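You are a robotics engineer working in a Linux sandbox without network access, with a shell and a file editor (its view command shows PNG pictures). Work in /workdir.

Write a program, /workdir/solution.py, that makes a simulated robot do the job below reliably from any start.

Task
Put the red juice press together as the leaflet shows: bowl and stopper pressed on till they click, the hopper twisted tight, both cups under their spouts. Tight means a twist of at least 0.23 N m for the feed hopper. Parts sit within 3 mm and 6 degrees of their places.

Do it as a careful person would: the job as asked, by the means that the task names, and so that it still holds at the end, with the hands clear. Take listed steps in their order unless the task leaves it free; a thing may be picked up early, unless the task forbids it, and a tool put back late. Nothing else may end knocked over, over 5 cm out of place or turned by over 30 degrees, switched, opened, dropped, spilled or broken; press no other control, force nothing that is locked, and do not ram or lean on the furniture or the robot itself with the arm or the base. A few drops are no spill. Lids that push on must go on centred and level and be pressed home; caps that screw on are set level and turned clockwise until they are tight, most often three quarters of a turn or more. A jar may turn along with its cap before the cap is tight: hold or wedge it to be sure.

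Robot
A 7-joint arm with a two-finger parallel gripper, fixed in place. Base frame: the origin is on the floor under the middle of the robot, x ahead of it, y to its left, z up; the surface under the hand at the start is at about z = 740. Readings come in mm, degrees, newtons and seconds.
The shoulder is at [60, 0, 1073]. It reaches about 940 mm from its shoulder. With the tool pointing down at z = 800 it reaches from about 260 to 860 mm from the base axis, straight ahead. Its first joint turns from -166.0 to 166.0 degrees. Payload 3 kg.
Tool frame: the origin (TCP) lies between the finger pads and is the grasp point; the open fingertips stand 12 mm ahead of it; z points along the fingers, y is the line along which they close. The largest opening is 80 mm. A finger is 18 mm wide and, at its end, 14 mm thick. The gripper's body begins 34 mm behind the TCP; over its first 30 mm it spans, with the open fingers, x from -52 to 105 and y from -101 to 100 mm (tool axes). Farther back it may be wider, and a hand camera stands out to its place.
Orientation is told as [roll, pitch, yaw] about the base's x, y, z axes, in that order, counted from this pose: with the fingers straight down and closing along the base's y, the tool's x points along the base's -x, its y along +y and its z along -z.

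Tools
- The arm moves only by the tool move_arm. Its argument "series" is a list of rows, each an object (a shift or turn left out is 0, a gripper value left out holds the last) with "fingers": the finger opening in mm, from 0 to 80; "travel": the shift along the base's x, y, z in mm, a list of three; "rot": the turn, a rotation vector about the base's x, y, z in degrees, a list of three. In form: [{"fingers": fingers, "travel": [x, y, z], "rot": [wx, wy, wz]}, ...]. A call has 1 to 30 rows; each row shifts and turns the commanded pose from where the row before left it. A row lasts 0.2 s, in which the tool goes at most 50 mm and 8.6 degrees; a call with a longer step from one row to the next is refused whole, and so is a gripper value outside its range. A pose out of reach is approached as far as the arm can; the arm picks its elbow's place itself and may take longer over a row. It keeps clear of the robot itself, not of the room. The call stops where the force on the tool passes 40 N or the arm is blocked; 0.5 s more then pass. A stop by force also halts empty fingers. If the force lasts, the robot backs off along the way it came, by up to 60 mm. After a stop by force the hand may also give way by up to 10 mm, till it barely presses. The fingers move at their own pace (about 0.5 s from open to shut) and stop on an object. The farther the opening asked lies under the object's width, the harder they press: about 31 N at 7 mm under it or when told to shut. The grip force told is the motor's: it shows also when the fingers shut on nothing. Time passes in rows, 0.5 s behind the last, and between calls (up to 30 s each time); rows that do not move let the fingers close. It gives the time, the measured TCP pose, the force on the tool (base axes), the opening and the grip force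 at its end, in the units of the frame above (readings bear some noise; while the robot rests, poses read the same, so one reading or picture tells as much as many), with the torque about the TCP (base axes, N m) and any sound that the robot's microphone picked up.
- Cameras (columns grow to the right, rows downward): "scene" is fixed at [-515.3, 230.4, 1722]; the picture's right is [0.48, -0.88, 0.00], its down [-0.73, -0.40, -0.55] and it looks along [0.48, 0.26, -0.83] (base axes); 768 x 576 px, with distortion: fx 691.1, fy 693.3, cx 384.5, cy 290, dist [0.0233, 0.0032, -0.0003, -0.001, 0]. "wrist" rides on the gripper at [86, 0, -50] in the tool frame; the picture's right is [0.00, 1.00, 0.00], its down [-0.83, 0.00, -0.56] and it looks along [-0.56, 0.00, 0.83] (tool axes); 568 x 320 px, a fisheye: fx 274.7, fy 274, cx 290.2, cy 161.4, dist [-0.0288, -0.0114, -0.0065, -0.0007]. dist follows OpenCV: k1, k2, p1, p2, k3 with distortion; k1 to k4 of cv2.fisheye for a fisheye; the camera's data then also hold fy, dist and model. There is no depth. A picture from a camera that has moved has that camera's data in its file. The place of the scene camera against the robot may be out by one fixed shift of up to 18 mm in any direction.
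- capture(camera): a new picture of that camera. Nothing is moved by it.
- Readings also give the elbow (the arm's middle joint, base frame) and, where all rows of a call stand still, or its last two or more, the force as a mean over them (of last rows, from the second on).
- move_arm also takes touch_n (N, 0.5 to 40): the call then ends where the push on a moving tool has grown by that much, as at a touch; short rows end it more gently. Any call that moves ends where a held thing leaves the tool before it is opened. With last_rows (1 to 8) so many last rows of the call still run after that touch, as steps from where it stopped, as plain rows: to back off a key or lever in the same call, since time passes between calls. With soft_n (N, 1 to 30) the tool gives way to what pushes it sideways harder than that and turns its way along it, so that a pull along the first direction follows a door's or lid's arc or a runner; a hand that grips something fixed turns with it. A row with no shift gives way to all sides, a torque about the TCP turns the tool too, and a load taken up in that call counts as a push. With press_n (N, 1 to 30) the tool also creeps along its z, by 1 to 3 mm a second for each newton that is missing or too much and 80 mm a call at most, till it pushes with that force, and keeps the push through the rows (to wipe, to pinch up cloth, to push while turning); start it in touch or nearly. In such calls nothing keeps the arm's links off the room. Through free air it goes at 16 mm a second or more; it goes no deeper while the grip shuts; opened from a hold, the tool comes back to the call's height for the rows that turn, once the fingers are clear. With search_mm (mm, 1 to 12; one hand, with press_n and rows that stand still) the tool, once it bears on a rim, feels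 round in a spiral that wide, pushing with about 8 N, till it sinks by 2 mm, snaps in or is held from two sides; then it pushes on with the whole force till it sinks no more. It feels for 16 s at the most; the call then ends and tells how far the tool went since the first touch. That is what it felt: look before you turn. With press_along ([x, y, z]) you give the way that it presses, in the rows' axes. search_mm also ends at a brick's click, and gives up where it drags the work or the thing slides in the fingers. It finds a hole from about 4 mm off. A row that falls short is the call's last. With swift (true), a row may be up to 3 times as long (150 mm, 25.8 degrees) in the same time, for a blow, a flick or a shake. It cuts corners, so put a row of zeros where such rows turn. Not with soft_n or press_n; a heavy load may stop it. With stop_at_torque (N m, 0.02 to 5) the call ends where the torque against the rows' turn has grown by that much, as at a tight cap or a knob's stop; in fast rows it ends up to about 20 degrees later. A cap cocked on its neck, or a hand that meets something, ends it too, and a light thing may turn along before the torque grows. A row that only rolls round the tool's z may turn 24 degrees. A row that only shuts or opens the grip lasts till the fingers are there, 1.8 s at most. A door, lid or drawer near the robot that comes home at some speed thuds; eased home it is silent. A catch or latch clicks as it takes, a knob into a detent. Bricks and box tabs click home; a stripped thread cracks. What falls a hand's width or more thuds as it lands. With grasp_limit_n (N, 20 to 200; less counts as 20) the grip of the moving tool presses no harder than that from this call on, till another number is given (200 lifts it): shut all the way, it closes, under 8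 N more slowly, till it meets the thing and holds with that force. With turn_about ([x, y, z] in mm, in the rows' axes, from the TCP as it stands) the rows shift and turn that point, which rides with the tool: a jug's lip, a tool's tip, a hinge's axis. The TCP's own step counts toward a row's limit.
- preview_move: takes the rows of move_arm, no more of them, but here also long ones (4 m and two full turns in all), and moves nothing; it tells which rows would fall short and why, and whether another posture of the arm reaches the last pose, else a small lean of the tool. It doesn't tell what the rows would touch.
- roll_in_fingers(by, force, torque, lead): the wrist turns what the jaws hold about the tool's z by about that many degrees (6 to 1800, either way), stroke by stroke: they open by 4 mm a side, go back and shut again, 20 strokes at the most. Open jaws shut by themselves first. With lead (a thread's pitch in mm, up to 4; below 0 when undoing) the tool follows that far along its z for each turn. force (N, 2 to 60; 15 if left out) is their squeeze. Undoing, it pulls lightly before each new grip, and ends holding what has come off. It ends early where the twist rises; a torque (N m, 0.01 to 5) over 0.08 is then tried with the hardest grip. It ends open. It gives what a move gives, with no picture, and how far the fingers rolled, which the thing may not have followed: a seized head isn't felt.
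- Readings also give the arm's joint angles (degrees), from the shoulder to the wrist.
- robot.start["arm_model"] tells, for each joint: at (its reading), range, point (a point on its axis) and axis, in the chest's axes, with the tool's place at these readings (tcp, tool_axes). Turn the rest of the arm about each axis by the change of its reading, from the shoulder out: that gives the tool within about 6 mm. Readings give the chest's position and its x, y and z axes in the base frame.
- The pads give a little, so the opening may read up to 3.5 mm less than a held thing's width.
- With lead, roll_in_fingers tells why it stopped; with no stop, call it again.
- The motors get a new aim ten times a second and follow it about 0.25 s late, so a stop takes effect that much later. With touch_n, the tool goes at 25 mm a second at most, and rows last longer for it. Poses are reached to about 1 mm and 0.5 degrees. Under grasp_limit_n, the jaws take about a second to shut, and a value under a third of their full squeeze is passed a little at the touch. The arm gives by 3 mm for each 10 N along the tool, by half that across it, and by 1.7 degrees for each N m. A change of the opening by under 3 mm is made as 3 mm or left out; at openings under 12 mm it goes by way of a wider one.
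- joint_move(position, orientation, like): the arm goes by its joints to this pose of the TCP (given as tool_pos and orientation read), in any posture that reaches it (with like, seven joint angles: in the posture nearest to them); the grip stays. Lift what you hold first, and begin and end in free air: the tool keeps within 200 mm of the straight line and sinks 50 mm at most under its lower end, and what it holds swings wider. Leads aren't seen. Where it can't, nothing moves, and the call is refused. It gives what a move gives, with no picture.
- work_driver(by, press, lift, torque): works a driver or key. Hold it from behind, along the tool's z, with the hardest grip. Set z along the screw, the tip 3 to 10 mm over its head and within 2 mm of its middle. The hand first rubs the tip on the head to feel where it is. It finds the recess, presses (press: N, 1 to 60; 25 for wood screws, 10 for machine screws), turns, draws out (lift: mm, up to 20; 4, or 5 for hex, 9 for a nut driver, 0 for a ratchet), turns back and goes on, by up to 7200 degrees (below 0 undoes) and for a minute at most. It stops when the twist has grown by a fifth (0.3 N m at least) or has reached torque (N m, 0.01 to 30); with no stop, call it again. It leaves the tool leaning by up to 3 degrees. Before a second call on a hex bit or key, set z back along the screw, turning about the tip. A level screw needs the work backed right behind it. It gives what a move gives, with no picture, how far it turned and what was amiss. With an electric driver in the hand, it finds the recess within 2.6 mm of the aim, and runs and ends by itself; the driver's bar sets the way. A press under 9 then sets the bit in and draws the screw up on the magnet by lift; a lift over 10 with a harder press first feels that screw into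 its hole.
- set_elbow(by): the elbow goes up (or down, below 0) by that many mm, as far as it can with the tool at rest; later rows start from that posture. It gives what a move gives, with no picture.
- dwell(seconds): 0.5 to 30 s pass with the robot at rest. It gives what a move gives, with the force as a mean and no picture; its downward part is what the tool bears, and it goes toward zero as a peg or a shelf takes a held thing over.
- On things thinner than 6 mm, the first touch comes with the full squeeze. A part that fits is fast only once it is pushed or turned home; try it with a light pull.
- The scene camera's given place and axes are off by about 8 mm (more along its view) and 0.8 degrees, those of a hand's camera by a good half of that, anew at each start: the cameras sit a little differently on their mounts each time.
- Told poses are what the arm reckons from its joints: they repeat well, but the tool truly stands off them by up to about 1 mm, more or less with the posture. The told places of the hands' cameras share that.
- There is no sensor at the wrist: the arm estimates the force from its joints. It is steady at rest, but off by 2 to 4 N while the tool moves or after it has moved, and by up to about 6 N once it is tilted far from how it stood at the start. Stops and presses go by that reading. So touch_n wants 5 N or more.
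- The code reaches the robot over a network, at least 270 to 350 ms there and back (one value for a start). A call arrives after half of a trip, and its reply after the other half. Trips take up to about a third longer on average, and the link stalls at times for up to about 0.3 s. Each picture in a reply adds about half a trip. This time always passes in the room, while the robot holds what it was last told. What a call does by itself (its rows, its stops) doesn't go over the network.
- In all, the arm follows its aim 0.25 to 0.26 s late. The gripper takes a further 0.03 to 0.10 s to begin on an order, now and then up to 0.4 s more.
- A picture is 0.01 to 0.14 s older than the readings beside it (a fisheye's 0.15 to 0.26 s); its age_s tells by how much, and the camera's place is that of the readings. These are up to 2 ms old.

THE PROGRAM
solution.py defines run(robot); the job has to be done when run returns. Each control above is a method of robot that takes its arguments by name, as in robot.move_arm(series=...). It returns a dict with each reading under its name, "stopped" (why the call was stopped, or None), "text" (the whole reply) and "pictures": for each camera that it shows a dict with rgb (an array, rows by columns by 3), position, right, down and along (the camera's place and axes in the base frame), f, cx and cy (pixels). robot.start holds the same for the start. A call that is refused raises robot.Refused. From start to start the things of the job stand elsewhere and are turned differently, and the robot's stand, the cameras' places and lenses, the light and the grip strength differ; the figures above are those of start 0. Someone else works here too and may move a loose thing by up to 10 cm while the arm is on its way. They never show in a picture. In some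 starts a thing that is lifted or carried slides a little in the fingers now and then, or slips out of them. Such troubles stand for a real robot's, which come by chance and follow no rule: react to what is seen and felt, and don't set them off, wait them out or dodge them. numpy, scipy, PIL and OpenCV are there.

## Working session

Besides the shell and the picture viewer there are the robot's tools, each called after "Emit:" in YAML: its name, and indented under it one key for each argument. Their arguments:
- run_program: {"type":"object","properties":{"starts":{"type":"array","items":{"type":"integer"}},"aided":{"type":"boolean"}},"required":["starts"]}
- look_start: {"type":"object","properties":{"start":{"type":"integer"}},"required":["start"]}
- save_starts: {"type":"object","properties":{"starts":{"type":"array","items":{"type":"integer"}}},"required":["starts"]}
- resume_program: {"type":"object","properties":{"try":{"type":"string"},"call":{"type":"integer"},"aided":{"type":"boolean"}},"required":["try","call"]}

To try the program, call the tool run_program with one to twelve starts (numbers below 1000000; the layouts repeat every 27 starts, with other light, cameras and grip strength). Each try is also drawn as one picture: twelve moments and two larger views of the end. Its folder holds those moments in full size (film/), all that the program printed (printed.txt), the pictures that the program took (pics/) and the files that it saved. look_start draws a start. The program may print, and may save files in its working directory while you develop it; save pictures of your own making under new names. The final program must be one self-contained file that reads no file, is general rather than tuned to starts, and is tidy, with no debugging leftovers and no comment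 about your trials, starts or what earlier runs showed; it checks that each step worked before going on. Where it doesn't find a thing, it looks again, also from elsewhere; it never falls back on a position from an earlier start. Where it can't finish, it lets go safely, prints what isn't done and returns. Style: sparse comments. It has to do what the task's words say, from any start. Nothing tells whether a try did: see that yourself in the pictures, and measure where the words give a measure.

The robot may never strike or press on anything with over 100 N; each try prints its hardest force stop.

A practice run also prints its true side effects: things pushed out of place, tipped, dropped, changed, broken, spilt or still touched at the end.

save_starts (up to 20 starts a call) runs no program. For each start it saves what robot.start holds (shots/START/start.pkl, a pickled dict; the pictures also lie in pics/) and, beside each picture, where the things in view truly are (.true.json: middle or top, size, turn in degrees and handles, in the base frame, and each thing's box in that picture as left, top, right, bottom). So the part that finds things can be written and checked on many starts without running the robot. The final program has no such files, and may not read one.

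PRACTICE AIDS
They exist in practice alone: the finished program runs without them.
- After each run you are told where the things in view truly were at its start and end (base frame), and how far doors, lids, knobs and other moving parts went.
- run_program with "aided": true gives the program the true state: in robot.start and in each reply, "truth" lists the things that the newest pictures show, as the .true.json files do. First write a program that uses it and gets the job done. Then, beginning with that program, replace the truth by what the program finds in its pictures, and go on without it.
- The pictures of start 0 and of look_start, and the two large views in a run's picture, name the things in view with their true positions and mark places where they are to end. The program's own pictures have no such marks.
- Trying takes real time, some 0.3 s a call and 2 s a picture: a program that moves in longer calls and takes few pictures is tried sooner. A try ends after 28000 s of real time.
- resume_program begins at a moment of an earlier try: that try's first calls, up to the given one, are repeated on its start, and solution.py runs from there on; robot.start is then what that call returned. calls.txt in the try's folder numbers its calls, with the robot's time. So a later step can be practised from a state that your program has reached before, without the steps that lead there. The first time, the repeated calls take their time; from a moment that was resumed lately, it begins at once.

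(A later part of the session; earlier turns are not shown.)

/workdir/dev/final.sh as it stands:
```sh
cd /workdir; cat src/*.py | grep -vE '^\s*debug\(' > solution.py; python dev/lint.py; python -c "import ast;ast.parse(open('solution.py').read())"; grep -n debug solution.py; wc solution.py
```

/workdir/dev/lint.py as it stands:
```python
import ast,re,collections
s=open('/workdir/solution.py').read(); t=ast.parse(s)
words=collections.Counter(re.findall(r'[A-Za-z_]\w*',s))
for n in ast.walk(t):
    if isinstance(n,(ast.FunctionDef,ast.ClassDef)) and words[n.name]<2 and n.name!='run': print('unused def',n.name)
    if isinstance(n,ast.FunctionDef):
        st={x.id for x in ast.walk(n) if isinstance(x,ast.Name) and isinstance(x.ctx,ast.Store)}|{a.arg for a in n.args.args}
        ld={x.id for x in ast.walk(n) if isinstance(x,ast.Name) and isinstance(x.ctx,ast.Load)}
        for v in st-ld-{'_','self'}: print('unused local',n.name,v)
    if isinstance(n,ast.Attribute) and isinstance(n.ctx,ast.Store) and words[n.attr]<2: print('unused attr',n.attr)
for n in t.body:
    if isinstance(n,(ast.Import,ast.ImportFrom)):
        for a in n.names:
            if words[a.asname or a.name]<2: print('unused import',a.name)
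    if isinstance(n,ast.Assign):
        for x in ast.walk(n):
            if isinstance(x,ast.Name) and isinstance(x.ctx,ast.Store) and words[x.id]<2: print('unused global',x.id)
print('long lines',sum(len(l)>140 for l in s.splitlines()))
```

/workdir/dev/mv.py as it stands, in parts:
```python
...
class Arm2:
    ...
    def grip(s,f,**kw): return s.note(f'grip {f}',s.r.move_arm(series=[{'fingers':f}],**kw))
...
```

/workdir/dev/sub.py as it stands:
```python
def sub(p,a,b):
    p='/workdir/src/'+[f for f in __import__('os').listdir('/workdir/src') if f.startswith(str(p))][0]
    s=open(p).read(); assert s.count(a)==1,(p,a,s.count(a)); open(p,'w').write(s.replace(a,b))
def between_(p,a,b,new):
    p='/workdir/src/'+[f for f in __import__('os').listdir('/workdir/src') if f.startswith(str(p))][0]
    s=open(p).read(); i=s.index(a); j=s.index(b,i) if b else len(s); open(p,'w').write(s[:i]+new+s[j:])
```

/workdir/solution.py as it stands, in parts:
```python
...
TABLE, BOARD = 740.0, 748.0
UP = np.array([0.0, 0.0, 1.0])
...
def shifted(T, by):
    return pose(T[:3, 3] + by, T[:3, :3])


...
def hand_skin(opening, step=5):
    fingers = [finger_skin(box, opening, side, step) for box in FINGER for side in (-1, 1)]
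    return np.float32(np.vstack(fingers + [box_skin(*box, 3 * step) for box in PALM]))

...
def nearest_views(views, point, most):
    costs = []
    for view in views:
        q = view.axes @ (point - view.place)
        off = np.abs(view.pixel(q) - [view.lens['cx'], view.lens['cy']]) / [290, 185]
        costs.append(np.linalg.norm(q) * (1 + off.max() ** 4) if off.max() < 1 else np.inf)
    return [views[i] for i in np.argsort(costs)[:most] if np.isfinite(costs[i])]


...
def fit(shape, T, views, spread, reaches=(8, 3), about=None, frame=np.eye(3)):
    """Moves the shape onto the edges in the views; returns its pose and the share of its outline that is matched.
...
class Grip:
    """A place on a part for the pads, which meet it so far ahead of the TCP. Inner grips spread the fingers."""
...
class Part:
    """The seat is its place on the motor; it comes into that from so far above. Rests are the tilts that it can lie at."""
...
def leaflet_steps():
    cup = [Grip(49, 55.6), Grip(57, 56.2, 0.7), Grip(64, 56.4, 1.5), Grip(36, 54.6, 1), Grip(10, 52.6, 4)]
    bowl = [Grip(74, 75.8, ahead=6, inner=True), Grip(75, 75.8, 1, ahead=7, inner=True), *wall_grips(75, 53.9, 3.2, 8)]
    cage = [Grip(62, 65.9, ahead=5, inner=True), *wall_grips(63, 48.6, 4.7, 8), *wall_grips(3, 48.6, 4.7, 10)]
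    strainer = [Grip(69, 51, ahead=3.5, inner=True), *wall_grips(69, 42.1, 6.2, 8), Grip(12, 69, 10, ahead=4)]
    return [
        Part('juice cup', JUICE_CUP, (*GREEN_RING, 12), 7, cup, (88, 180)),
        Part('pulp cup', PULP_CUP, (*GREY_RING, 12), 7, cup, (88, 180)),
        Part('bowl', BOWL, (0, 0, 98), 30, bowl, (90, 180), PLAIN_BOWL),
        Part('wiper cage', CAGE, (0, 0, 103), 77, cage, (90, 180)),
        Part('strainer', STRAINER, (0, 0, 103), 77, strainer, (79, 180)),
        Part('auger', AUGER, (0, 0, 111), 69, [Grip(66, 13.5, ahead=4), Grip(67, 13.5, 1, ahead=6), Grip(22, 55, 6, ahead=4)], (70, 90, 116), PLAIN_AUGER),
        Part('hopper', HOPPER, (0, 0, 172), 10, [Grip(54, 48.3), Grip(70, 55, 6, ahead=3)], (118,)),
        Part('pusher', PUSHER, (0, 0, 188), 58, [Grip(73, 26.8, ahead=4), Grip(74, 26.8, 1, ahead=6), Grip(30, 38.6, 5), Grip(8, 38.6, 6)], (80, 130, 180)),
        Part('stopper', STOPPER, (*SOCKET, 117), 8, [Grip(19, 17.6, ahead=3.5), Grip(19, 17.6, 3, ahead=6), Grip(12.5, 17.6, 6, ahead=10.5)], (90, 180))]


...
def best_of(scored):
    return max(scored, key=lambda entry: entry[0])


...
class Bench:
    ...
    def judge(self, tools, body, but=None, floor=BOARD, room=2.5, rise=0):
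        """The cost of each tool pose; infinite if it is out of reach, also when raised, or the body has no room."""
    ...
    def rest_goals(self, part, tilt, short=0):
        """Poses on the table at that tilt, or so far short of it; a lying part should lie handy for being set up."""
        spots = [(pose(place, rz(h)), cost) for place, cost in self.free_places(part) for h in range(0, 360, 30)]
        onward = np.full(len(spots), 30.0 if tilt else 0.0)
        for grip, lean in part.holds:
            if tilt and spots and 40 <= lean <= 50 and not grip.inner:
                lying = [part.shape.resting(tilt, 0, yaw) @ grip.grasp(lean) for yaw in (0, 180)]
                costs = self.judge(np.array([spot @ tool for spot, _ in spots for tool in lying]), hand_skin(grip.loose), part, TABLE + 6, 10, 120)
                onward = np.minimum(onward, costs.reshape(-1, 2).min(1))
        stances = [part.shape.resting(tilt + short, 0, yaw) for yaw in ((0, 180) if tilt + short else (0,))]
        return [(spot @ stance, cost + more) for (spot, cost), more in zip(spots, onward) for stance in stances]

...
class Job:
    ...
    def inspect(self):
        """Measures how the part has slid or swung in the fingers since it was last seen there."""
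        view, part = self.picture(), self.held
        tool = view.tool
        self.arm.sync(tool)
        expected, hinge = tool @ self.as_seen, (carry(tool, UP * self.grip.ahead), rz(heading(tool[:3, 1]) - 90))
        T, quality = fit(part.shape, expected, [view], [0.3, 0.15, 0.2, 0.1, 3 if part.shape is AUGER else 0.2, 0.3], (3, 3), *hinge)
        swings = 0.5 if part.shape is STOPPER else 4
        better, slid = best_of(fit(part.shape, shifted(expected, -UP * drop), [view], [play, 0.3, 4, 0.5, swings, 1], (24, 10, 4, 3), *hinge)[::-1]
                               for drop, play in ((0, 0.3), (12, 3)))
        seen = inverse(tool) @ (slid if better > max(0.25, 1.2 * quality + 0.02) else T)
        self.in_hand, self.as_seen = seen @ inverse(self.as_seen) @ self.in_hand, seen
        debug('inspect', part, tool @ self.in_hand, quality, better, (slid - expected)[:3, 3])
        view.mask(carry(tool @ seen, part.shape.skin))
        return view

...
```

```bash
cd /workdir && python3 - <<'EOF'
exec(open('/workdir/dev/sub.py').read())
sub(6,"""    return [
        Part('juice cup'""","""    auger = [Grip(66, 13.5, ahead=4), Grip(67, 13.5, 1, ahead=6), Grip(22, 55, 6, ahead=4)]
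    pusher = [Grip(73, 26.8, ahead=4), Grip(74, 26.8, 1, ahead=6), Grip(30, 38.6, 5), Grip(8, 38.6, 6)]
    stopper = [Grip(19, 17.6, ahead=3.5), Grip(19, 17.6, 3, ahead=6), Grip(12.5, 17.6, 6, ahead=10.5)]
    return [
        Part('juice cup'""")
sub(6,"69, [Grip(66, 13.5, ahead=4), Grip(67, 13.5, 1, ahead=6), Grip(22, 55, 6, ahead=4)], (70","69, auger, (70")
sub(6,"58, [Grip(73, 26.8, ahead=4), Grip(74, 26.8, 1, ahead=6), Grip(30, 38.6, 5), Grip(8, 38.6, 6)], (80","58, pusher, (80")
sub(6,"8, [Grip(19, 17.6, ahead=3.5), Grip(19, 17.6, 3, ahead=6), Grip(12.5, 17.6, 6, ahead=10.5)], (90","8, stopper, (90")
sub(7,"""                costs = self.judge(np.array([spot @ tool for spot, _ in spots for tool in lying]), hand_skin(grip.loose), part, TABLE + 6, 10, 120)
""","""                tools = np.array([spot @ tool for spot, _ in spots for tool in lying])
                costs = self.judge(tools, hand_skin(grip.loose), part, TABLE + 6, 10, 120)
""")
sub(8,"""        better, slid = best_of(fit(part.shape, shifted(expected, -UP * drop), [view], [play, 0.3, 4, 0.5, swings, 1], (24, 10, 4, 3), *hinge)[::-1]
                               for drop, play in ((0, 0.3), (12, 3)))
""","""        fits = [fit(part.shape, shifted(expected, -UP * drop), [view], [play, 0.3, 4, 0.5, swings, 1], (24, 10, 4, 3), *hinge)
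                for drop, play in ((0, 0.3), (12, 3))]
        slid, better = max(fits, key=lambda found: found[1])
""")
EOF
sh dev/final.sh; cp solution.py dev/final_v4.py; diff dev/final_v3.py solution.py | cut -c1-150
```

```text
long lines 0
 1688 10418 87491 solution.py
655c655,656
<         start = self.aim
---
>         """Presses till the catch takes; if it has not, a light push is kept, as it may take when the grip opens."""
>         start, snaps = self.aim, self.snaps
657c658
<         self.move(pose([*start[:2, 3], self.tool[2, 3] + 0.5], start[:3, :3]), speed=5)
---
>         self.move(pose([*start[:2, 3], self.tool[2, 3] + (0.5 if self.snaps > snaps else -2.5)], start[:3, :3]), speed=5)
784a786,788
>     auger = [Grip(66, 13.5, ahead=4), Grip(67, 13.5, 1, ahead=6), Grip(22, 55, 6, ahead=4)]
>     pusher = [Grip(73, 26.8, ahead=4), Grip(74, 26.8, 1, ahead=6), Grip(30, 38.6, 5), Grip(8, 38.6, 6)]
>     stopper = [Grip(19, 17.6, ahead=3.5), Grip(19, 17.6, 3, ahead=6), Grip(12.5, 17.6, 6, ahead=10.5)]
791c795
<         Part('auger', AUGER, (0, 0, 111), 69, [Grip(66, 13.5, ahead=4), Grip(67, 13.5, 1, ahead=6), Grip(22, 55, 6, ahead=4)], (70, 90, 116), PLAIN_
---
>         Part('auger', AUGER, (0, 0, 111), 69, auger, (70, 90, 116), PLAIN_AUGER),
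793,794c797,798
<         Part('pusher', PUSHER, (0, 0, 188), 58, [Grip(73, 26.8, ahead=4), Grip(74, 26.8, 1, ahead=6), Grip(30, 38.6, 5), Grip(8, 38.6, 6)], (80, 130
<         Part('stopper', STOPPER, (*SOCKET, 117), 8, [Grip(19, 17.6, ahead=3.5), Grip(19, 17.6, 3, ahead=6), Grip(12.5, 17.6, 6, ahead=10.5)], (90, 1
---
>         Part('pusher', PUSHER, (0, 0, 188), 58, pusher, (80, 130, 180)),
>         Part('stopper', STOPPER, (*SOCKET, 117), 8, stopper, (90, 180))]
1010a1015
>         floor, lift = carry(part.pose, part.shape.skin)[:, 2].min(), part.entry + 35 if self.is_on_press(part) else 120
1013c1018
<             costs[these] += self.judge(tools[these], hand_skin(grip.loose), part, carry(part.pose, part.shape.skin)[:, 2].min(), rise=120)
---
>             costs[these] += self.judge(tools[these], hand_skin(grip.loose), part, floor, rise=lift)
1077c1082,1083
<                 costs = self.judge(np.array([spot @ tool for spot, _ in spots for tool in lying]), hand_skin(grip.loose), part, TABLE + 6, 10, 120)
---
>                 tools = np.array([spot @ tool for spot, _ in spots for tool in lying])
>                 costs = self.judge(tools, hand_skin(grip.loose), part, TABLE + 6, 10, 120)
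1337,1338c1343,1345
<         better, slid = best_of(fit(part.shape, shifted(expected, -UP * drop), [view], [play, 0.3, 4, 0.5, swings, 1], (24, 10, 4, 3), *hinge)[::-1]
<                                for drop, play in ((0, 0.3), (12, 3)))
---
>         fits = [fit(part.shape, shifted(expected, -UP * drop), [view], [play, 0.3, 4, 0.5, swings, 1], (24, 10, 4, 3), *hinge)
>                 for drop, play in ((0, 0.3), (12, 3))]
>         slid, better = max(fits, key=lambda found: found[1])
1602c1609
<         if part.shape is STOPPER:
---
>         if part.shape is STOPPER and not self.bench.is_on_press(part):
```

Emit:
run_program:
  starts: [327,328,329,330,331,332,333,334,353]

```text
start 327: the program ran to its end; ended at 932 s after 549 calls; force stops 0; side effects: none; picture: runs/082_start327/film.png
truly, at the start (base frame, mm): juicer motor middle [406.0, 580.0, 804.0], turned -42.0 degrees; juice cup middle [67.0, 579.0, 784.0], turned -118.0 degrees; pulp cup middle [429.0, 174.0, 782.0], turned -137.0 degrees; wiper cage middle [-6.0, 772.0, 782.0], turned -62.0 degrees; strainer basket middle [631.0, 172.0, 785.0], turned 58.0 degrees; auger middle [524.0, 334.0, 784.0], turned 106.0 degrees; pusher middle [561.0, 420.0, 788.0], turned -42.0 degrees; juicing bowl middle [232.0, 794.0, 789.0], turned 63.0 degrees; feed hopper middle [673.0, 372.0, 785.0], turned -43.0 degrees; spout stopper middle [104.0, 745.0, 759.0], turned 168.0 degrees
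truly, at the end (base frame, mm): juicer motor middle [406.0, 580.0, 804.0], turned -42.0 degrees; juice cup middle [319.0, 584.0, 788.0], turned 76.0 degrees; pulp cup middle [421.0, 494.0, 788.0], turned 134.0 degrees; pusher middle [424.0, 600.0, 968.0], turned -140.0 degrees; juicing bowl middle [416.0, 591.0, 879.0], turned -42.0 degrees; feed hopper middle [424.0, 600.0, 949.0], turned 11.0 degrees; spout stopper middle [345.0, 588.0, 868.0], turned 70.0 degrees
stopper: it slipped out of the fingers
stopper: it slipped out of the fingers
The juice press is assembled.

start 328: the program ran to its end; ended at 822 s after 469 calls; force stops 0; side effects: none; picture: runs/082_start328/film.png
truly, at the start (base frame, mm): juicer motor middle [534.0, -401.0, 804.0], turned -135.0 degrees; juice cup middle [571.0, -117.0, 784.0], turned 64.0 degrees; pulp cup middle [170.0, -447.0, 784.0], turned -1.0 degrees; wiper cage middle [728.0, 3.0, 782.0], turned -120.0 degrees; strainer basket middle [203.0, -554.0, 785.0], turned -138.0 degrees; auger middle [315.0, -519.0, 784.0], turned -29.0 degrees; pusher middle [444.0, -566.0, 788.0], turned 139.0 degrees; juicing bowl middle [796.0, -211.0, 789.0], turned 73.0 degrees; feed hopper middle [353.0, -743.0, 784.0], turned 128.0 degrees; spout stopper middle [687.0, -148.0, 759.0], turned 128.0 degrees; white draining board middle [292.0, -556.0, 744.0], turned -138.0 degrees
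truly, at the end (base frame, mm): juicer motor middle [534.0, -401.0, 804.0], turned -135.0 degrees; juice cup middle [543.0, -315.0, 788.0], turned -112.0 degrees; pulp cup middle [447.0, -410.0, 788.0], turned -136.0 degrees; pusher middle [553.0, -421.0, 968.0], turned 127.0 degrees; juicing bowl middle [545.0, -412.0, 879.0], turned -136.0 degrees; feed hopper middle [553.0, -421.0, 949.0], turned 161.0 degrees; spout stopper middle [546.0, -341.0, 868.0], turned -12.0 degrees
The juice press is assembled.

start 329: the program ran to its end; ended at 794 s after 446 calls; force stops 0; side effects: none; picture: runs/082_start329/film.png
truly, at the start (base frame, mm): juicer motor middle [599.0, 181.0, 804.0], turned -87.0 degrees; juice cup middle [455.0, 479.0, 784.0], turned 156.0 degrees; pulp cup middle [377.0, -17.0, 781.0], turned -140.0 degrees; wiper cage middle [513.0, 588.0, 782.0], turned -90.0 degrees; strainer basket middle [528.0, -198.0, 785.0], turned -82.0 degrees; auger middle [558.0, -51.0, 784.0], turned 104.0 degrees; pusher middle [657.0, -35.0, 788.0], turned -82.0 degrees; juicing bowl middle [654.0, 420.0, 789.0], turned 108.0 degrees; feed hopper middle [658.0, -214.0, 785.0], turned 0.0 degrees; spout stopper middle [523.0, 466.0, 759.0], turned -170.0 degrees; white draining board middle [578.0, -126.0, 744.0], turned -82.0 degrees
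truly, at the end (base frame, mm): juicer motor middle [599.0, 182.0, 804.0], turned -87.0 degrees; juice cup middle [541.0, 246.0, 788.0], turned -16.0 degrees; pulp cup middle [549.0, 111.0, 788.0], turned 125.0 degrees; pusher middle [627.0, 183.0, 968.0], turned -143.0 degrees; juicing bowl middle [615.0, 182.0, 879.0], turned -87.0 degrees; feed hopper middle [626.0, 183.0, 949.0], turned 64.0 degrees; spout stopper middle [562.0, 231.0, 868.0], turned -43.0 degrees; juicer leaflet middle [891.0, 387.0, 873.0], turned -96.0 degrees
The juice press is assembled.

start 330: the program ran to its end; ended at 891 s after 485 calls; force stops 0; side effects: none; picture: runs/082_start330/film.png
truly, at the start (base frame, mm): juicer motor middle [393.0, 493.0, 804.0], turned -45.0 degrees; juice cup middle [98.0, 555.0, 784.0], turned 27.0 degrees; pulp cup middle [460.0, 216.0, 784.0], turned -38.0 degrees; wiper cage middle [14.0, 720.0, 782.0], turned -1.0 degrees; strainer basket middle [648.0, 224.0, 785.0], turned -157.0 degrees; auger middle [479.0, 322.0, 784.0], turned 116.0 degrees; pusher middle [582.0, 369.0, 788.0], turned 47.0 degrees; juicing bowl middle [202.0, 795.0, 789.0], turned 103.0 degrees; feed hopper middle [811.0, 299.0, 783.0], turned -87.0 degrees; spout stopper middle [210.0, 531.0, 759.0], turned 88.0 degrees; teal draining board middle [165.0, 672.0, 744.0], turned -48.0 degrees
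truly, at the end (base frame, mm): juicer motor middle [393.0, 493.0, 804.0], turned -45.0 degrees; juice cup middle [306.0, 502.0, 788.0], turned 169.0 degrees; pulp cup middle [403.0, 407.0, 788.0], turned -149.0 degrees; pusher middle [411.0, 513.0, 968.0], turned 156.0 degrees; juicing bowl middle [404.0, 504.0, 879.0], turned -45.0 degrees; feed hopper middle [412.0, 513.0, 949.0], turned 31.0 degrees; spout stopper middle [333.0, 505.0, 868.0], turned 91.0 degrees
The juice press is assembled.

start 331: the program ran to its end; ended at 900 s after 466 calls; force stops 0; side effects: none; picture: runs/082_start331/film.png
truly, at the start (base frame, mm): juicer motor middle [35.0, 555.0, 804.0], turned -7.0 degrees; juice cup middle [-264.0, 353.0, 784.0], turned -86.0 degrees; pulp cup middle [371.0, 363.0, 784.0], turned -33.0 degrees; wiper cage middle [-380.0, 421.0, 782.0], turned 57.0 degrees; strainer basket middle [506.0, 457.0, 782.0], turned -2.0 degrees; auger middle [380.0, 447.0, 784.0], turned -94.0 degrees; pusher middle [253.0, 572.0, 788.0], turned -80.0 degrees; juicing bowl middle [-345.0, 628.0, 789.0], turned 19.0 degrees; feed hopper middle [473.0, 630.0, 785.0], turned 119.0 degrees; spout stopper middle [-178.0, 457.0, 759.0], turned -66.0 degrees; white draining board middle [345.0, 527.0, 744.0], turned -1.0 degrees
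truly, at the end (base frame, mm): juicer motor middle [35.0, 555.0, 804.0], turned -7.0 degrees; juice cup middle [-39.0, 508.0, 788.0], turned 76.0 degrees; pulp cup middle [96.0, 493.0, 788.0], turned 103.0 degrees; pusher middle [37.0, 582.0, 968.0], turned 170.0 degrees; juicing bowl middle [36.0, 570.0, 879.0], turned -7.0 degrees; feed hopper middle [38.0, 582.0, 949.0], turned -146.0 degrees; spout stopper middle [-20.0, 526.0, 868.0], turned 90.0 degrees
The juice press is assembled.

start 332: the program ran to its end; ended at 794 s after 455 calls; force stops 0; side effects: none; picture: runs/082_start332/film.png
truly, at the start (base frame, mm): juicer motor middle [465.0, 550.0, 804.0], turned 50.0 degrees; juice cup middle [81.0, 583.0, 781.0], turned -29.0 degrees; pulp cup middle [384.0, 284.0, 780.0], turned 52.0 degrees; wiper cage middle [48.0, 764.0, 782.0], turned 159.0 degrees; strainer basket middle [672.0, 217.0, 785.0], turned -135.0 degrees; auger middle [555.0, 361.0, 784.0], turned 172.0 degrees; pusher middle [638.0, 414.0, 788.0], turned -46.0 degrees; juicing bowl middle [303.0, 779.0, 789.0], turned -156.0 degrees; feed hopper middle [763.0, 356.0, 785.0], turned 91.0 degrees; spout stopper middle [214.0, 609.0, 759.0], turned 55.0 degrees; white draining board middle [628.0, 294.0, 744.0], turned -46.0 degrees
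truly, at the end (base frame, mm): juicer motor middle [465.0, 550.0, 804.0], turned 50.0 degrees; juice cup middle [464.0, 462.0, 788.0], turned -132.0 degrees; pulp cup middle [552.0, 566.0, 788.0], turned 16.0 degrees; pusher middle [445.0, 567.0, 968.0], turned -151.0 degrees; juicing bowl middle [453.0, 560.0, 879.0], turned 50.0 degrees; feed hopper middle [445.0, 567.0, 949.0], turned 158.0 degrees; spout stopper middle [459.0, 488.0, 868.0], turned 165.0 degrees
The juice press is assembled.

start 333: the program ran to its end; ended at 802 s after 449 calls; force stops 0; side effects: none; picture: runs/082_start333/film.png
truly, at the start (base frame, mm): juicer motor middle [359.0, 587.0, 804.0], turned -40.0 degrees; juice cup middle [30.0, 595.0, 784.0], turned 111.0 degrees; pulp cup middle [347.0, 361.0, 784.0], turned -25.0 degrees; wiper cage middle [16.0, 756.0, 782.0], turned 83.0 degrees; strainer basket middle [538.0, 188.0, 785.0], turned 6.0 degrees; auger middle [448.0, 407.0, 784.0], turned -152.0 degrees; pusher middle [522.0, 468.0, 788.0], turned -3.0 degrees; juicing bowl middle [174.0, 844.0, 789.0], turned -66.0 degrees; feed hopper middle [718.0, 425.0, 783.0], turned 49.0 degrees; spout stopper middle [194.0, 693.0, 759.0], turned -81.0 degrees
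truly, at the end (base frame, mm): juicer motor middle [359.0, 587.0, 804.0], turned -40.0 degrees; juice cup middle [272.0, 589.0, 788.0], turned -39.0 degrees; pulp cup middle [375.0, 501.0, 788.0], turned -151.0 degrees; pusher middle [376.0, 607.0, 968.0], turned 158.0 degrees; juicing bowl middle [369.0, 599.0, 879.0], turned -40.0 degrees; feed hopper middle [376.0, 608.0, 949.0], turned 138.0 degrees; spout stopper middle [297.0, 594.0, 868.0], turned 144.0 degrees; juicer leaflet middle [423.0, 937.0, 873.0], turned -37.0 degrees
The juice press is assembled.

start 334: the program ran to its end; ended at 765 s after 445 calls; force stops 0; side effects: none; picture: runs/082_start334/film.png
truly, at the start (base frame, mm): juicer motor middle [386.0, 537.0, 804.0], turned -42.0 degrees; juice cup middle [62.0, 579.0, 784.0], turned 179.0 degrees; pulp cup middle [344.0, 265.0, 781.0], turned 34.0 degrees; wiper cage middle [69.0, 839.0, 782.0], turned -13.0 degrees; strainer basket middle [583.0, 149.0, 785.0], turned 13.0 degrees; auger middle [497.0, 337.0, 784.0], turned -50.0 degrees; pusher middle [584.0, 440.0, 788.0], turned -130.0 degrees; juicing bowl middle [254.0, 766.0, 789.0], turned 72.0 degrees; feed hopper middle [763.0, 303.0, 782.0], turned 157.0 degrees; spout stopper middle [215.0, 572.0, 751.0], turned -156.0 degrees; white draining board middle [560.0, 292.0, 744.0], turned -50.0 degrees
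truly, at the end (base frame, mm): juicer motor middle [386.0, 537.0, 804.0], turned -42.0 degrees; juice cup middle [299.0, 542.0, 788.0], turned -30.0 degrees; pulp cup middle [400.0, 451.0, 788.0], turned -79.0 degrees; pusher middle [405.0, 558.0, 968.0], turned -122.0 degrees; juicing bowl middle [397.0, 548.0, 879.0], turned -42.0 degrees; feed hopper middle [404.0, 557.0, 949.0], turned -68.0 degrees; spout stopper middle [325.0, 545.0, 868.0], turned -143.0 degrees
The juice press is assembled.

start 353: the program ran to its end; ended at 884 s after 500 calls; force stops 0; side effects: none; picture: runs/082_start353/film.png
truly, at the start (base frame, mm): juicer motor middle [493.0, 636.0, 804.0], turned -139.0 degrees; juice cup middle [164.0, 614.0, 784.0], turned 137.0 degrees; pulp cup middle [499.0, 315.0, 784.0], turned -92.0 degrees; wiper cage middle [89.0, 819.0, 781.0], turned -61.0 degrees; strainer basket middle [716.0, 164.0, 782.0], turned -130.0 degrees; auger middle [602.0, 514.0, 776.0], turned 128.0 degrees; pusher middle [698.0, 460.0, 788.0], turned -52.0 degrees; juicing bowl middle [324.0, 808.0, 789.0], turned -44.0 degrees; feed hopper middle [791.0, 321.0, 785.0], turned -119.0 degrees; spout stopper middle [240.0, 735.0, 759.0], turned 73.0 degrees
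truly, at the end (base frame, mm): juicer motor middle [419.0, 590.0, 804.0], turned -158.0 degrees; juice cup middle [461.0, 666.0, 788.0], turned -136.0 degrees; pulp cup middle [336.0, 615.0, 788.0], turned -57.0 degrees; pusher middle [429.0, 565.0, 968.0], turned 170.0 degrees; juicing bowl middle [425.0, 576.0, 879.0], turned -157.0 degrees; feed hopper middle [429.0, 565.0, 949.0], turned 15.0 degrees; spout stopper middle [453.0, 641.0, 868.0], turned -114.0 degrees
The juice press is assembled.
```

View /workdir/runs/082_start327/film.png

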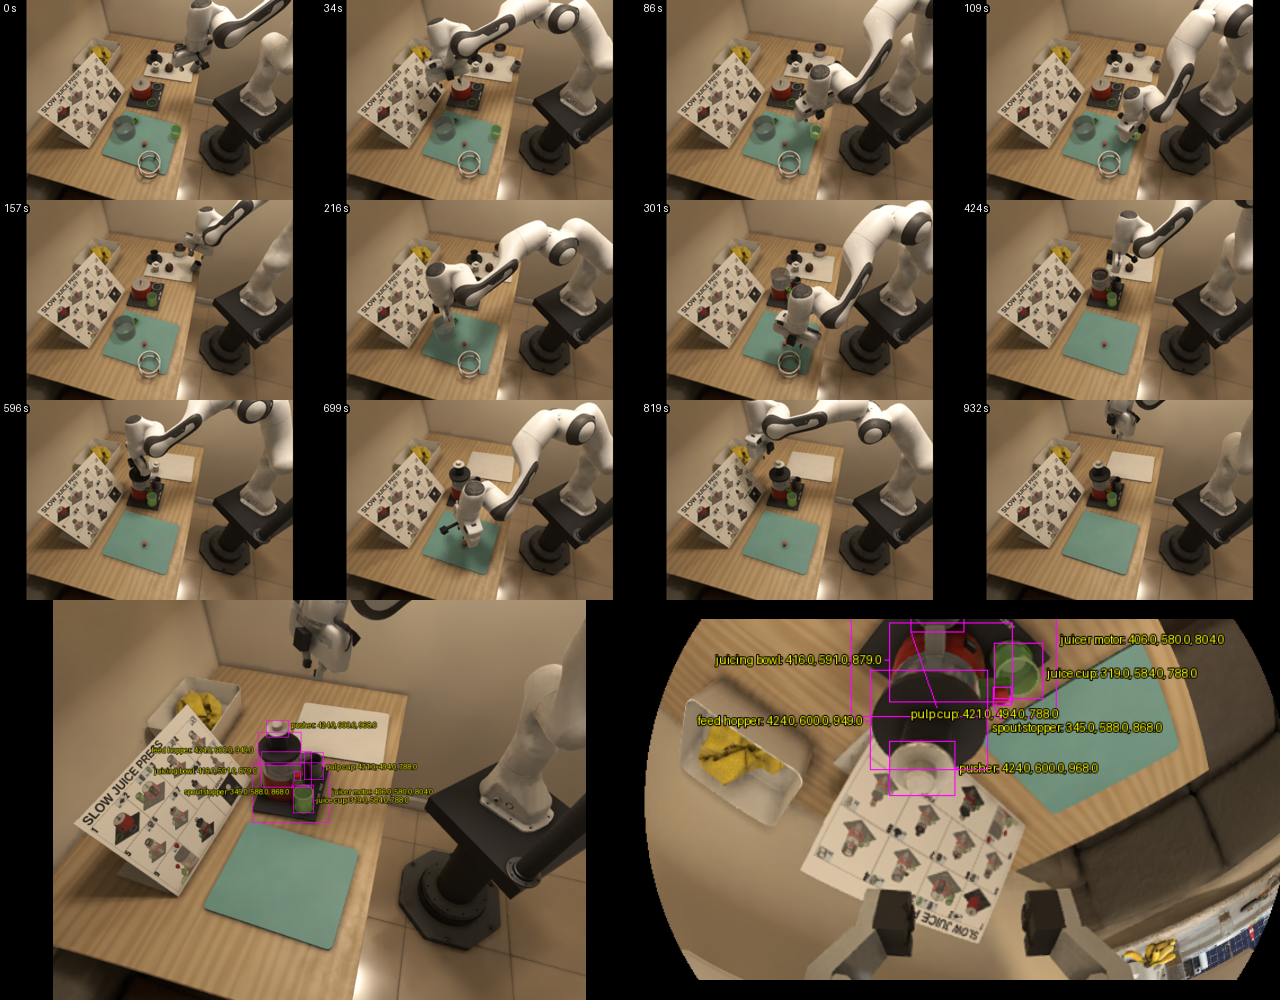

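Emit:
run_program:
  starts: [335,336,337,338,339,340,341,342,343]

```text
start 335: the program ran to its end; ended at 983 s after 580 calls; force stops 0; side effects: jc juice on the floor; picture: runs/083_start335/film.png
truly, at the start (base frame, mm): juicer motor middle [248.0, 583.0, 804.0], turned 40.0 degrees; juice cup middle [-74.0, 665.0, 784.0], turned -1.0 degrees; pulp cup middle [286.0, 262.0, 782.0], turned -101.0 degrees; wiper cage middle [-75.0, 824.0, 782.0], turned -55.0 degrees; strainer basket middle [523.0, 216.0, 785.0], turned -49.0 degrees; auger middle [359.0, 350.0, 784.0], turned 98.0 degrees; pusher middle [451.0, 500.0, 788.0], turned -101.0 degrees; juicing bowl middle [69.0, 850.0, 789.0], turned -55.0 degrees; feed hopper middle [595.0, 353.0, 785.0], turned 162.0 degrees; spout stopper middle [-16.0, 731.0, 759.0], turned 94.0 degrees; white draining board middle [460.0, 344.0, 744.0], turned -46.0 degrees
truly, at the end (base frame, mm): juicer motor middle [248.0, 583.0, 804.0], turned 40.0 degrees; pulp cup middle [286.0, 262.0, 782.0], turned -101.0 degrees; wiper cage middle [-75.0, 824.0, 782.0], turned -55.0 degrees; strainer basket middle [523.0, 216.0, 785.0], turned -49.0 degrees; auger middle [359.0, 350.0, 784.0], turned 98.0 degrees; pusher middle [451.0, 500.0, 788.0], turned -101.0 degrees; juicing bowl middle [94.0, 810.0, 789.0], turned -56.0 degrees; feed hopper middle [595.0, 353.0, 785.0], turned 162.0 degrees; spout stopper middle [-16.0, 731.0, 759.0], turned 94.0 degrees; teal draining board middle [10.0, 797.0, 744.0], turned -55.0 degrees
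juice cup: it slipped out of the fingers
juice cup: the grasp did not take
juice cup: the grasp did not take
juice cup: the grasp did not take
juice cup: the grasp did not take
juice cup: the grasp did not take
juice cup: the grasp did not take
juice cup: it slipped out of the fingers
juice cup: it was not found
juice cup: it was not found
juice cup: it was not found
juice cup: the hand cannot take it where it is
Not done: juice cup, pulp cup, bowl, wiper cage, strainer, auger, hopper, pusher, stopper

start 336: the program ran to its end; ended at 840 s after 487 calls; force stops 0; side effects: none; picture: runs/083_start336/film.png
truly, at the start (base frame, mm): juicer motor middle [537.0, 553.0, 804.0], turned -43.0 degrees; juice cup middle [222.0, 543.0, 784.0], turned 143.0 degrees; pulp cup middle [597.0, 259.0, 784.0], turned -140.0 degrees; wiper cage middle [189.0, 718.0, 782.0], turned -45.0 degrees; strainer basket middle [699.0, 164.0, 785.0], turned -140.0 degrees; auger middle [589.0, 376.0, 784.0], turned -133.0 degrees; pusher middle [674.0, 450.0, 788.0], turned 137.0 degrees; juicing bowl middle [333.0, 809.0, 789.0], turned -6.0 degrees; feed hopper middle [830.0, 368.0, 785.0], turned 163.0 degrees; spout stopper middle [75.0, 788.0, 751.0], turned -6.0 degrees; teal draining board middle [277.0, 707.0, 744.0], turned -45.0 degrees
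truly, at the end (base frame, mm): juicer motor middle [537.0, 553.0, 804.0], turned -43.0 degrees; juice cup middle [449.0, 560.0, 788.0], turned -13.0 degrees; pulp cup middle [549.0, 467.0, 788.0], turned -4.0 degrees; pusher middle [555.0, 572.0, 968.0], turned 121.0 degrees; juicing bowl middle [547.0, 564.0, 879.0], turned -43.0 degrees; feed hopper middle [555.0, 573.0, 949.0], turned -153.0 degrees; spout stopper middle [476.0, 562.0, 868.0], turned -163.0 degrees
The juice press is assembled.

start 337: the program ran to its end; ended at 895 s after 519 calls; force stops 0; side effects: none; picture: runs/083_start337/film.png
truly, at the start (base frame, mm): juicer motor middle [453.0, 539.0, 804.0], turned -48.0 degrees; juice cup middle [182.0, 551.0, 784.0], turned 142.0 degrees; pulp cup middle [434.0, 262.0, 784.0], turned -171.0 degrees; wiper cage middle [96.0, 756.0, 782.0], turned -107.0 degrees; strainer basket middle [585.0, 219.0, 785.0], turned 95.0 degrees; auger middle [555.0, 343.0, 784.0], turned -45.0 degrees; pusher middle [638.0, 403.0, 788.0], turned -109.0 degrees; juicing bowl middle [313.0, 799.0, 789.0], turned -126.0 degrees; feed hopper middle [802.0, 314.0, 783.0], turned -103.0 degrees; spout stopper middle [371.0, 698.0, 759.0], turned -147.0 degrees; white draining board middle [622.0, 304.0, 744.0], turned -45.0 degrees
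truly, at the end (base frame, mm): juicer motor middle [453.0, 539.0, 804.0], turned -48.0 degrees; juice cup middle [367.0, 552.0, 788.0], turned -108.0 degrees; pulp cup middle [458.0, 453.0, 788.0], turned 34.0 degrees; pusher middle [473.0, 557.0, 968.0], turned -156.0 degrees; juicing bowl middle [464.0, 550.0, 879.0], turned -48.0 degrees; feed hopper middle [473.0, 558.0, 949.0], turned -172.0 degrees; spout stopper middle [393.0, 554.0, 868.0], turned -147.0 degrees
strainer: it has moved
stopper: it slipped out of the fingers
The juice press is assembled.

start 338: the program ran to its end; ended at 972 s after 576 calls; force stops 1, the hardest at 43 N; side effects: none; picture: runs/083_start338/film.png
truly, at the start (base frame, mm): juicer motor middle [462.0, 499.0, 804.0], turned -138.0 degrees; juice cup middle [237.0, 506.0, 784.0], turned 102.0 degrees; pulp cup middle [474.0, 246.0, 784.0], turned -141.0 degrees; wiper cage middle [143.0, 653.0, 782.0], turned -180.0 degrees; strainer basket middle [622.0, 192.0, 785.0], turned 164.0 degrees; auger middle [550.0, 348.0, 784.0], turned 46.0 degrees; pusher middle [654.0, 395.0, 788.0], turned -42.0 degrees; juicing bowl middle [247.0, 808.0, 789.0], turned -56.0 degrees; feed hopper middle [804.0, 273.0, 785.0], turned 58.0 degrees; spout stopper middle [319.0, 677.0, 759.0], turned 42.0 degrees; white draining board middle [652.0, 274.0, 744.0], turned -42.0 degrees
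truly, at the end (base frame, mm): juicer motor middle [462.0, 499.0, 804.0], turned -138.0 degrees; juice cup middle [476.0, 586.0, 788.0], turned 20.0 degrees; pulp cup middle [375.0, 495.0, 788.0], turned 10.0 degrees; pusher middle [480.0, 480.0, 968.0], turned -49.0 degrees; juicing bowl middle [472.0, 488.0, 879.0], turned -137.0 degrees; feed hopper middle [480.0, 479.0, 949.0], turned -177.0 degrees; spout stopper middle [476.0, 559.0, 868.0], turned -110.0 degrees
pusher: it has moved
The juice press is assembled.

start 339: the program ran to its end; ended at 1016 s after 579 calls; force stops 0; side effects: none; picture: runs/083_start339/film.png
truly, at the start (base frame, mm): juicer motor middle [320.0, 550.0, 804.0], turned -46.0 degrees; juice cup middle [-18.0, 649.0, 784.0], turned 39.0 degrees; pulp cup middle [535.0, 461.0, 784.0], turned 44.0 degrees; wiper cage middle [-65.0, 778.0, 782.0], turned -125.0 degrees; strainer basket middle [540.0, 133.0, 782.0], turned -139.0 degrees; auger middle [477.0, 228.0, 784.0], turned -13.0 degrees; pusher middle [491.0, 398.0, 788.0], turned 39.0 degrees; juicing bowl middle [182.0, 772.0, 789.0], turned 17.0 degrees; feed hopper middle [615.0, 259.0, 785.0], turned 43.0 degrees; spout stopper middle [40.0, 612.0, 759.0], turned -28.0 degrees; white draining board middle [481.0, 304.0, 744.0], turned -45.0 degrees
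truly, at the end (base frame, mm): juicer motor middle [320.0, 550.0, 804.0], turned -46.0 degrees; juice cup middle [234.0, 561.0, 788.0], turned -136.0 degrees; pulp cup middle [328.0, 463.0, 788.0], turned 85.0 degrees; pusher middle [340.0, 570.0, 968.0], turned 49.0 degrees; juicing bowl middle [331.0, 560.0, 879.0], turned -46.0 degrees; feed hopper middle [339.0, 569.0, 949.0], turned -170.0 degrees; spout stopper middle [260.0, 562.0, 868.0], turned 134.0 degrees; juicer leaflet middle [364.0, 926.0, 873.0], turned -53.0 degrees
The juice press is assembled.

start 340: the program ran to its end; ended at 754 s after 453 calls; force stops 0; side effects: none; picture: runs/083_start340/film.png
truly, at the start (base frame, mm): juicer motor middle [406.0, 442.0, 804.0], turned -46.0 degrees; juice cup middle [124.0, 428.0, 781.0], turned -79.0 degrees; pulp cup middle [405.0, 134.0, 781.0], turned -15.0 degrees; wiper cage middle [71.0, 617.0, 782.0], turned -131.0 degrees; strainer basket middle [621.0, 97.0, 785.0], turned 172.0 degrees; auger middle [493.0, 264.0, 784.0], turned -113.0 degrees; pusher middle [620.0, 313.0, 788.0], turned 88.0 degrees; juicing bowl middle [208.0, 754.0, 789.0], turned -151.0 degrees; feed hopper middle [788.0, 233.0, 783.0], turned 149.0 degrees; spout stopper middle [317.0, 618.0, 759.0], turned -149.0 degrees
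truly, at the end (base frame, mm): juicer motor middle [406.0, 442.0, 804.0], turned -46.0 degrees; juice cup middle [319.0, 451.0, 788.0], turned -52.0 degrees; pulp cup middle [413.0, 355.0, 788.0], turned -89.0 degrees; pusher middle [425.0, 461.0, 968.0], turned 72.0 degrees; juicing bowl middle [417.0, 453.0, 879.0], turned -46.0 degrees; feed hopper middle [425.0, 461.0, 949.0], turned 113.0 degrees; spout stopper middle [345.0, 454.0, 868.0], turned -169.0 degrees
The juice press is assembled.

start 341: the program ran to its end; ended at 1881 s after 1096 calls; force stops 3, the hardest at 40 N; side effects: none; picture: runs/083_start341/film.png
truly, at the start (base frame, mm): juicer motor middle [476.0, -371.0, 804.0], turned 136.0 degrees; juice cup middle [514.0, -168.0, 784.0], turned -49.0 degrees; pulp cup middle [222.0, -373.0, 781.0], turned -57.0 degrees; wiper cage middle [727.0, -10.0, 781.0], turned 174.0 degrees; strainer basket middle [151.0, -651.0, 785.0], turned -157.0 degrees; auger middle [264.0, -476.0, 784.0], turned -3.0 degrees; pusher middle [400.0, -587.0, 788.0], turned -71.0 degrees; juicing bowl middle [816.0, -209.0, 789.0], turned -122.0 degrees; feed hopper middle [330.0, -757.0, 785.0], turned 27.0 degrees; spout stopper middle [668.0, -377.0, 751.0], turned -163.0 degrees; teal draining board middle [689.0, -173.0, 744.0], turned -128.0 degrees
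truly, at the end (base frame, mm): juicer motor middle [476.0, -371.0, 804.0], turned 136.0 degrees; juice cup middle [564.0, -378.0, 788.0], turned -61.0 degrees; pulp cup middle [465.0, -284.0, 788.0], turned 66.0 degrees; pusher middle [458.0, -391.0, 968.0], turned 153.0 degrees; juicing bowl middle [466.0, -382.0, 879.0], turned 137.0 degrees; feed hopper middle [458.0, -391.0, 949.0], turned 27.0 degrees; spout stopper middle [537.0, -381.0, 868.0], turned -134.0 degrees
juice cup: it slides in the fingers
stopper: the grasp did not take
stopper: the grasp did not take
stopper: the grasp did not take
The juice press is assembled.

start 342: the program ran to its end; ended at 833 s after 484 calls; force stops 0; side effects: none; picture: runs/083_start342/film.png
truly, at the start (base frame, mm): juicer motor middle [404.0, 503.0, 804.0], turned 24.0 degrees; juice cup middle [58.0, 626.0, 784.0], turned 69.0 degrees; pulp cup middle [538.0, 160.0, 782.0], turned 78.0 degrees; wiper cage middle [64.0, 784.0, 782.0], turned 150.0 degrees; strainer basket middle [684.0, 277.0, 785.0], turned 169.0 degrees; auger middle [610.0, 361.0, 784.0], turned -131.0 degrees; pusher middle [669.0, 434.0, 788.0], turned -101.0 degrees; juicing bowl middle [286.0, 769.0, 789.0], turned 147.0 degrees; feed hopper middle [818.0, 349.0, 785.0], turned -50.0 degrees; spout stopper middle [157.0, 737.0, 759.0], turned -97.0 degrees
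truly, at the end (base frame, mm): juicer motor middle [404.0, 503.0, 804.0], turned 24.0 degrees; juice cup middle [364.0, 426.0, 788.0], turned -20.0 degrees; pulp cup middle [489.0, 481.0, 788.0], turned -20.0 degrees; pusher middle [392.0, 527.0, 968.0], turned -136.0 degrees; juicing bowl middle [398.0, 517.0, 879.0], turned 24.0 degrees; feed hopper middle [393.0, 528.0, 949.0], turned 18.0 degrees; spout stopper middle [372.0, 450.0, 868.0], turned -149.0 degrees
The juice press is assembled.

start 343: the program ran to its end; ended at 446 s after 263 calls; force stops 0; side effects: none; picture: runs/083_start343/film.png
truly, at the start (base frame, mm): juicer motor middle [426.0, 535.0, 804.0], turned -37.0 degrees; juice cup middle [69.0, 563.0, 784.0], turned 127.0 degrees; pulp cup middle [377.0, 235.0, 782.0], turned 7.0 degrees; wiper cage middle [4.0, 736.0, 781.0], turned -67.0 degrees; strainer basket middle [619.0, 185.0, 785.0], turned 121.0 degrees; auger middle [519.0, 347.0, 784.0], turned 88.0 degrees; pusher middle [622.0, 423.0, 788.0], turned 95.0 degrees; juicing bowl middle [258.0, 692.0, 789.0], turned 137.0 degrees; feed hopper middle [724.0, 278.0, 785.0], turned 44.0 degrees; spout stopper middle [170.0, 643.0, 759.0], turned -13.0 degrees
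truly, at the end (base frame, mm): juicer motor middle [370.0, 489.0, 804.0], turned -37.0 degrees; juice cup middle [63.0, 678.0, 775.0], turned -26.0 degrees; pulp cup middle [377.0, 235.0, 782.0], turned 7.0 degrees; wiper cage middle [4.0, 736.0, 781.0], turned -67.0 degrees; strainer basket middle [619.0, 185.0, 785.0], turned 121.0 degrees; auger middle [519.0, 347.0, 784.0], turned 88.0 degrees; pusher middle [622.0, 423.0, 788.0], turned 95.0 degrees; juicing bowl middle [258.0, 693.0, 789.0], turned 137.0 degrees; feed hopper middle [724.0, 278.0, 785.0], turned 44.0 degrees; spout stopper middle [179.0, 677.0, 759.0], turned -21.0 degrees; teal draining board middle [170.0, 686.0, 744.0], turned -45.0 degrees
juice cup: it slipped out of the fingers
juice cup: the hand cannot take it where it is
juice cup: the hand cannot take it where it is
juice cup: the hand cannot take it where it is
juice cup: the hand cannot take it where it is
juice cup: the hand cannot take it where it is
juice cup: the hand cannot take it where it is
juice cup: the hand cannot take it where it is
juice cup: the hand cannot take it where it is
juice cup: the hand cannot take it where it is
juice cup: the hand cannot take it where it is
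juice cup: the hand cannot take it where it is
juice cup: the hand cannot take it where it is
juice cup: the hand cannot take it where it is
juice cup: the hand cannot take it where it is
juice cup: the hand cannot take it where it is
Not done: juice cup, pulp cup, bowl, wiper cage, strainer, auger, hopper, pusher, stopper
```

View /workdir/runs/083_start335/film.png

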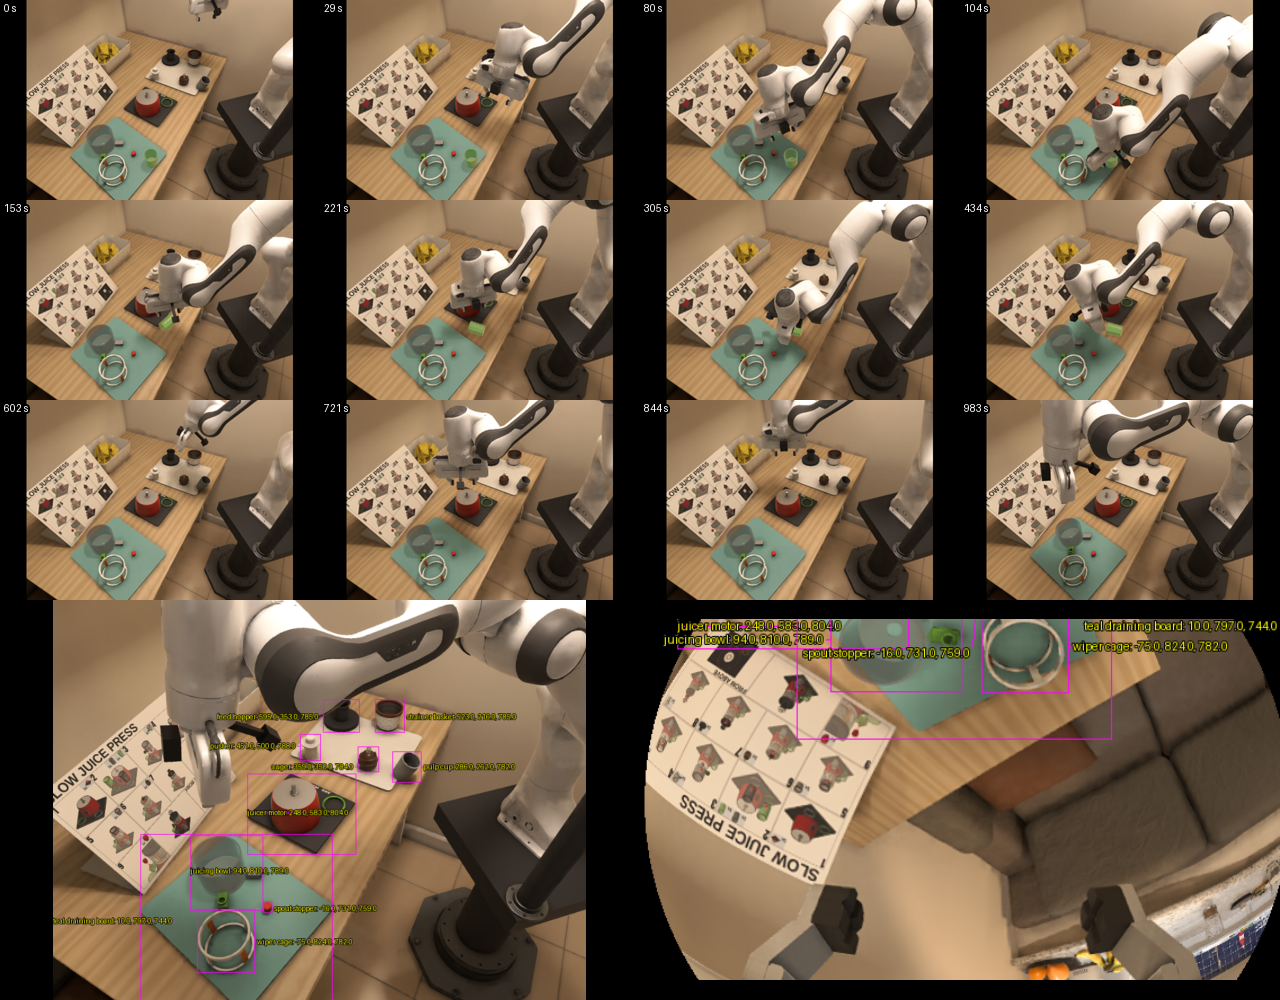

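View /workdir/runs/083_start343/film.png

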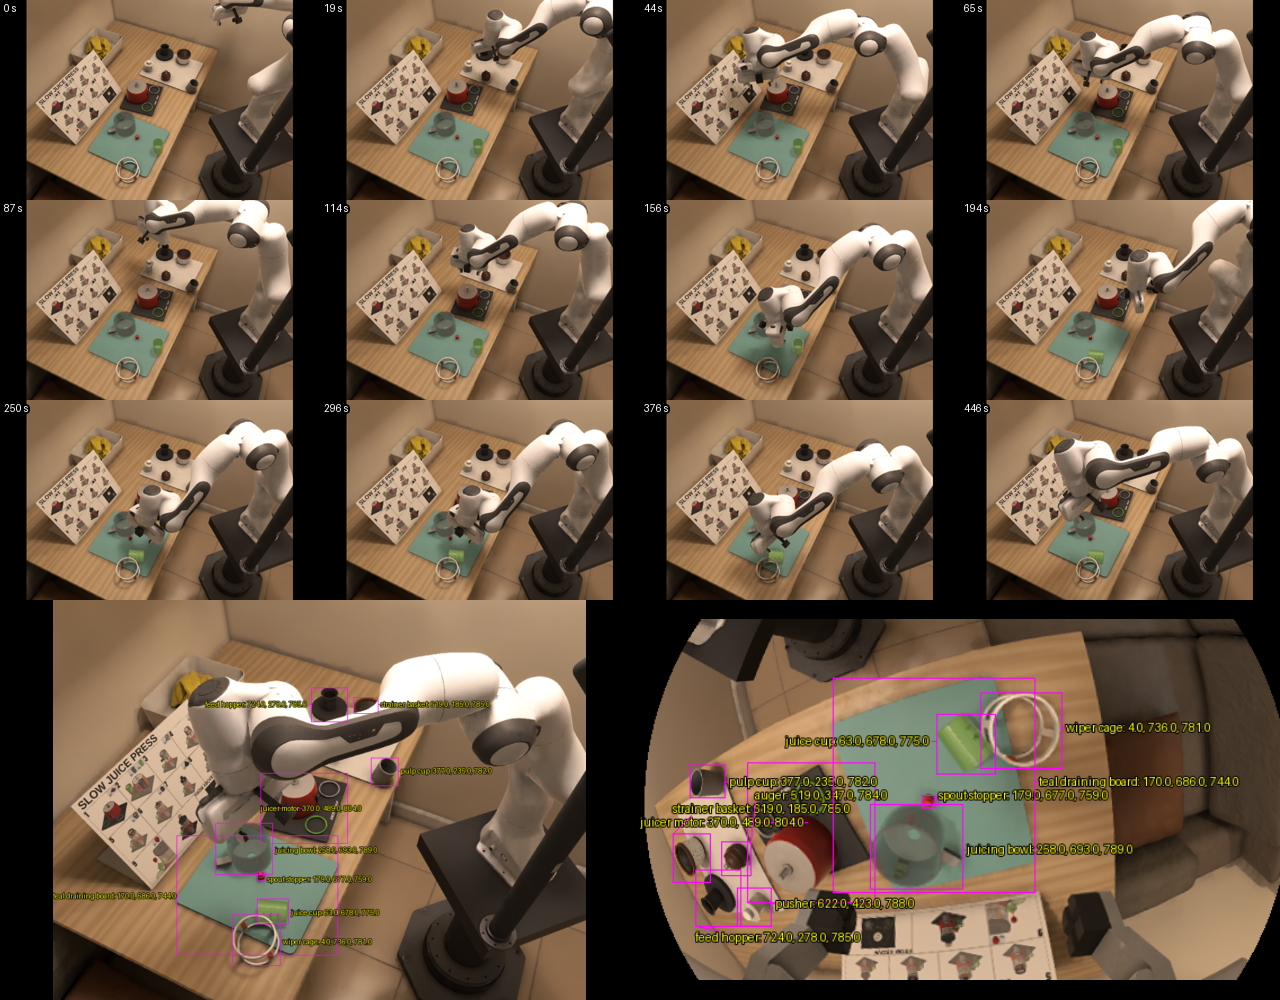

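Emit:
save_starts:
  starts: [335,343,341]

```text
shots/335: start.pkl, pics/000_scene.true.json, pics/000_wrist.true.json
shots/343: start.pkl, pics/000_scene.true.json, pics/000_wrist.true.json
shots/341: start.pkl, pics/000_scene.true.json, pics/000_wrist.true.json
```

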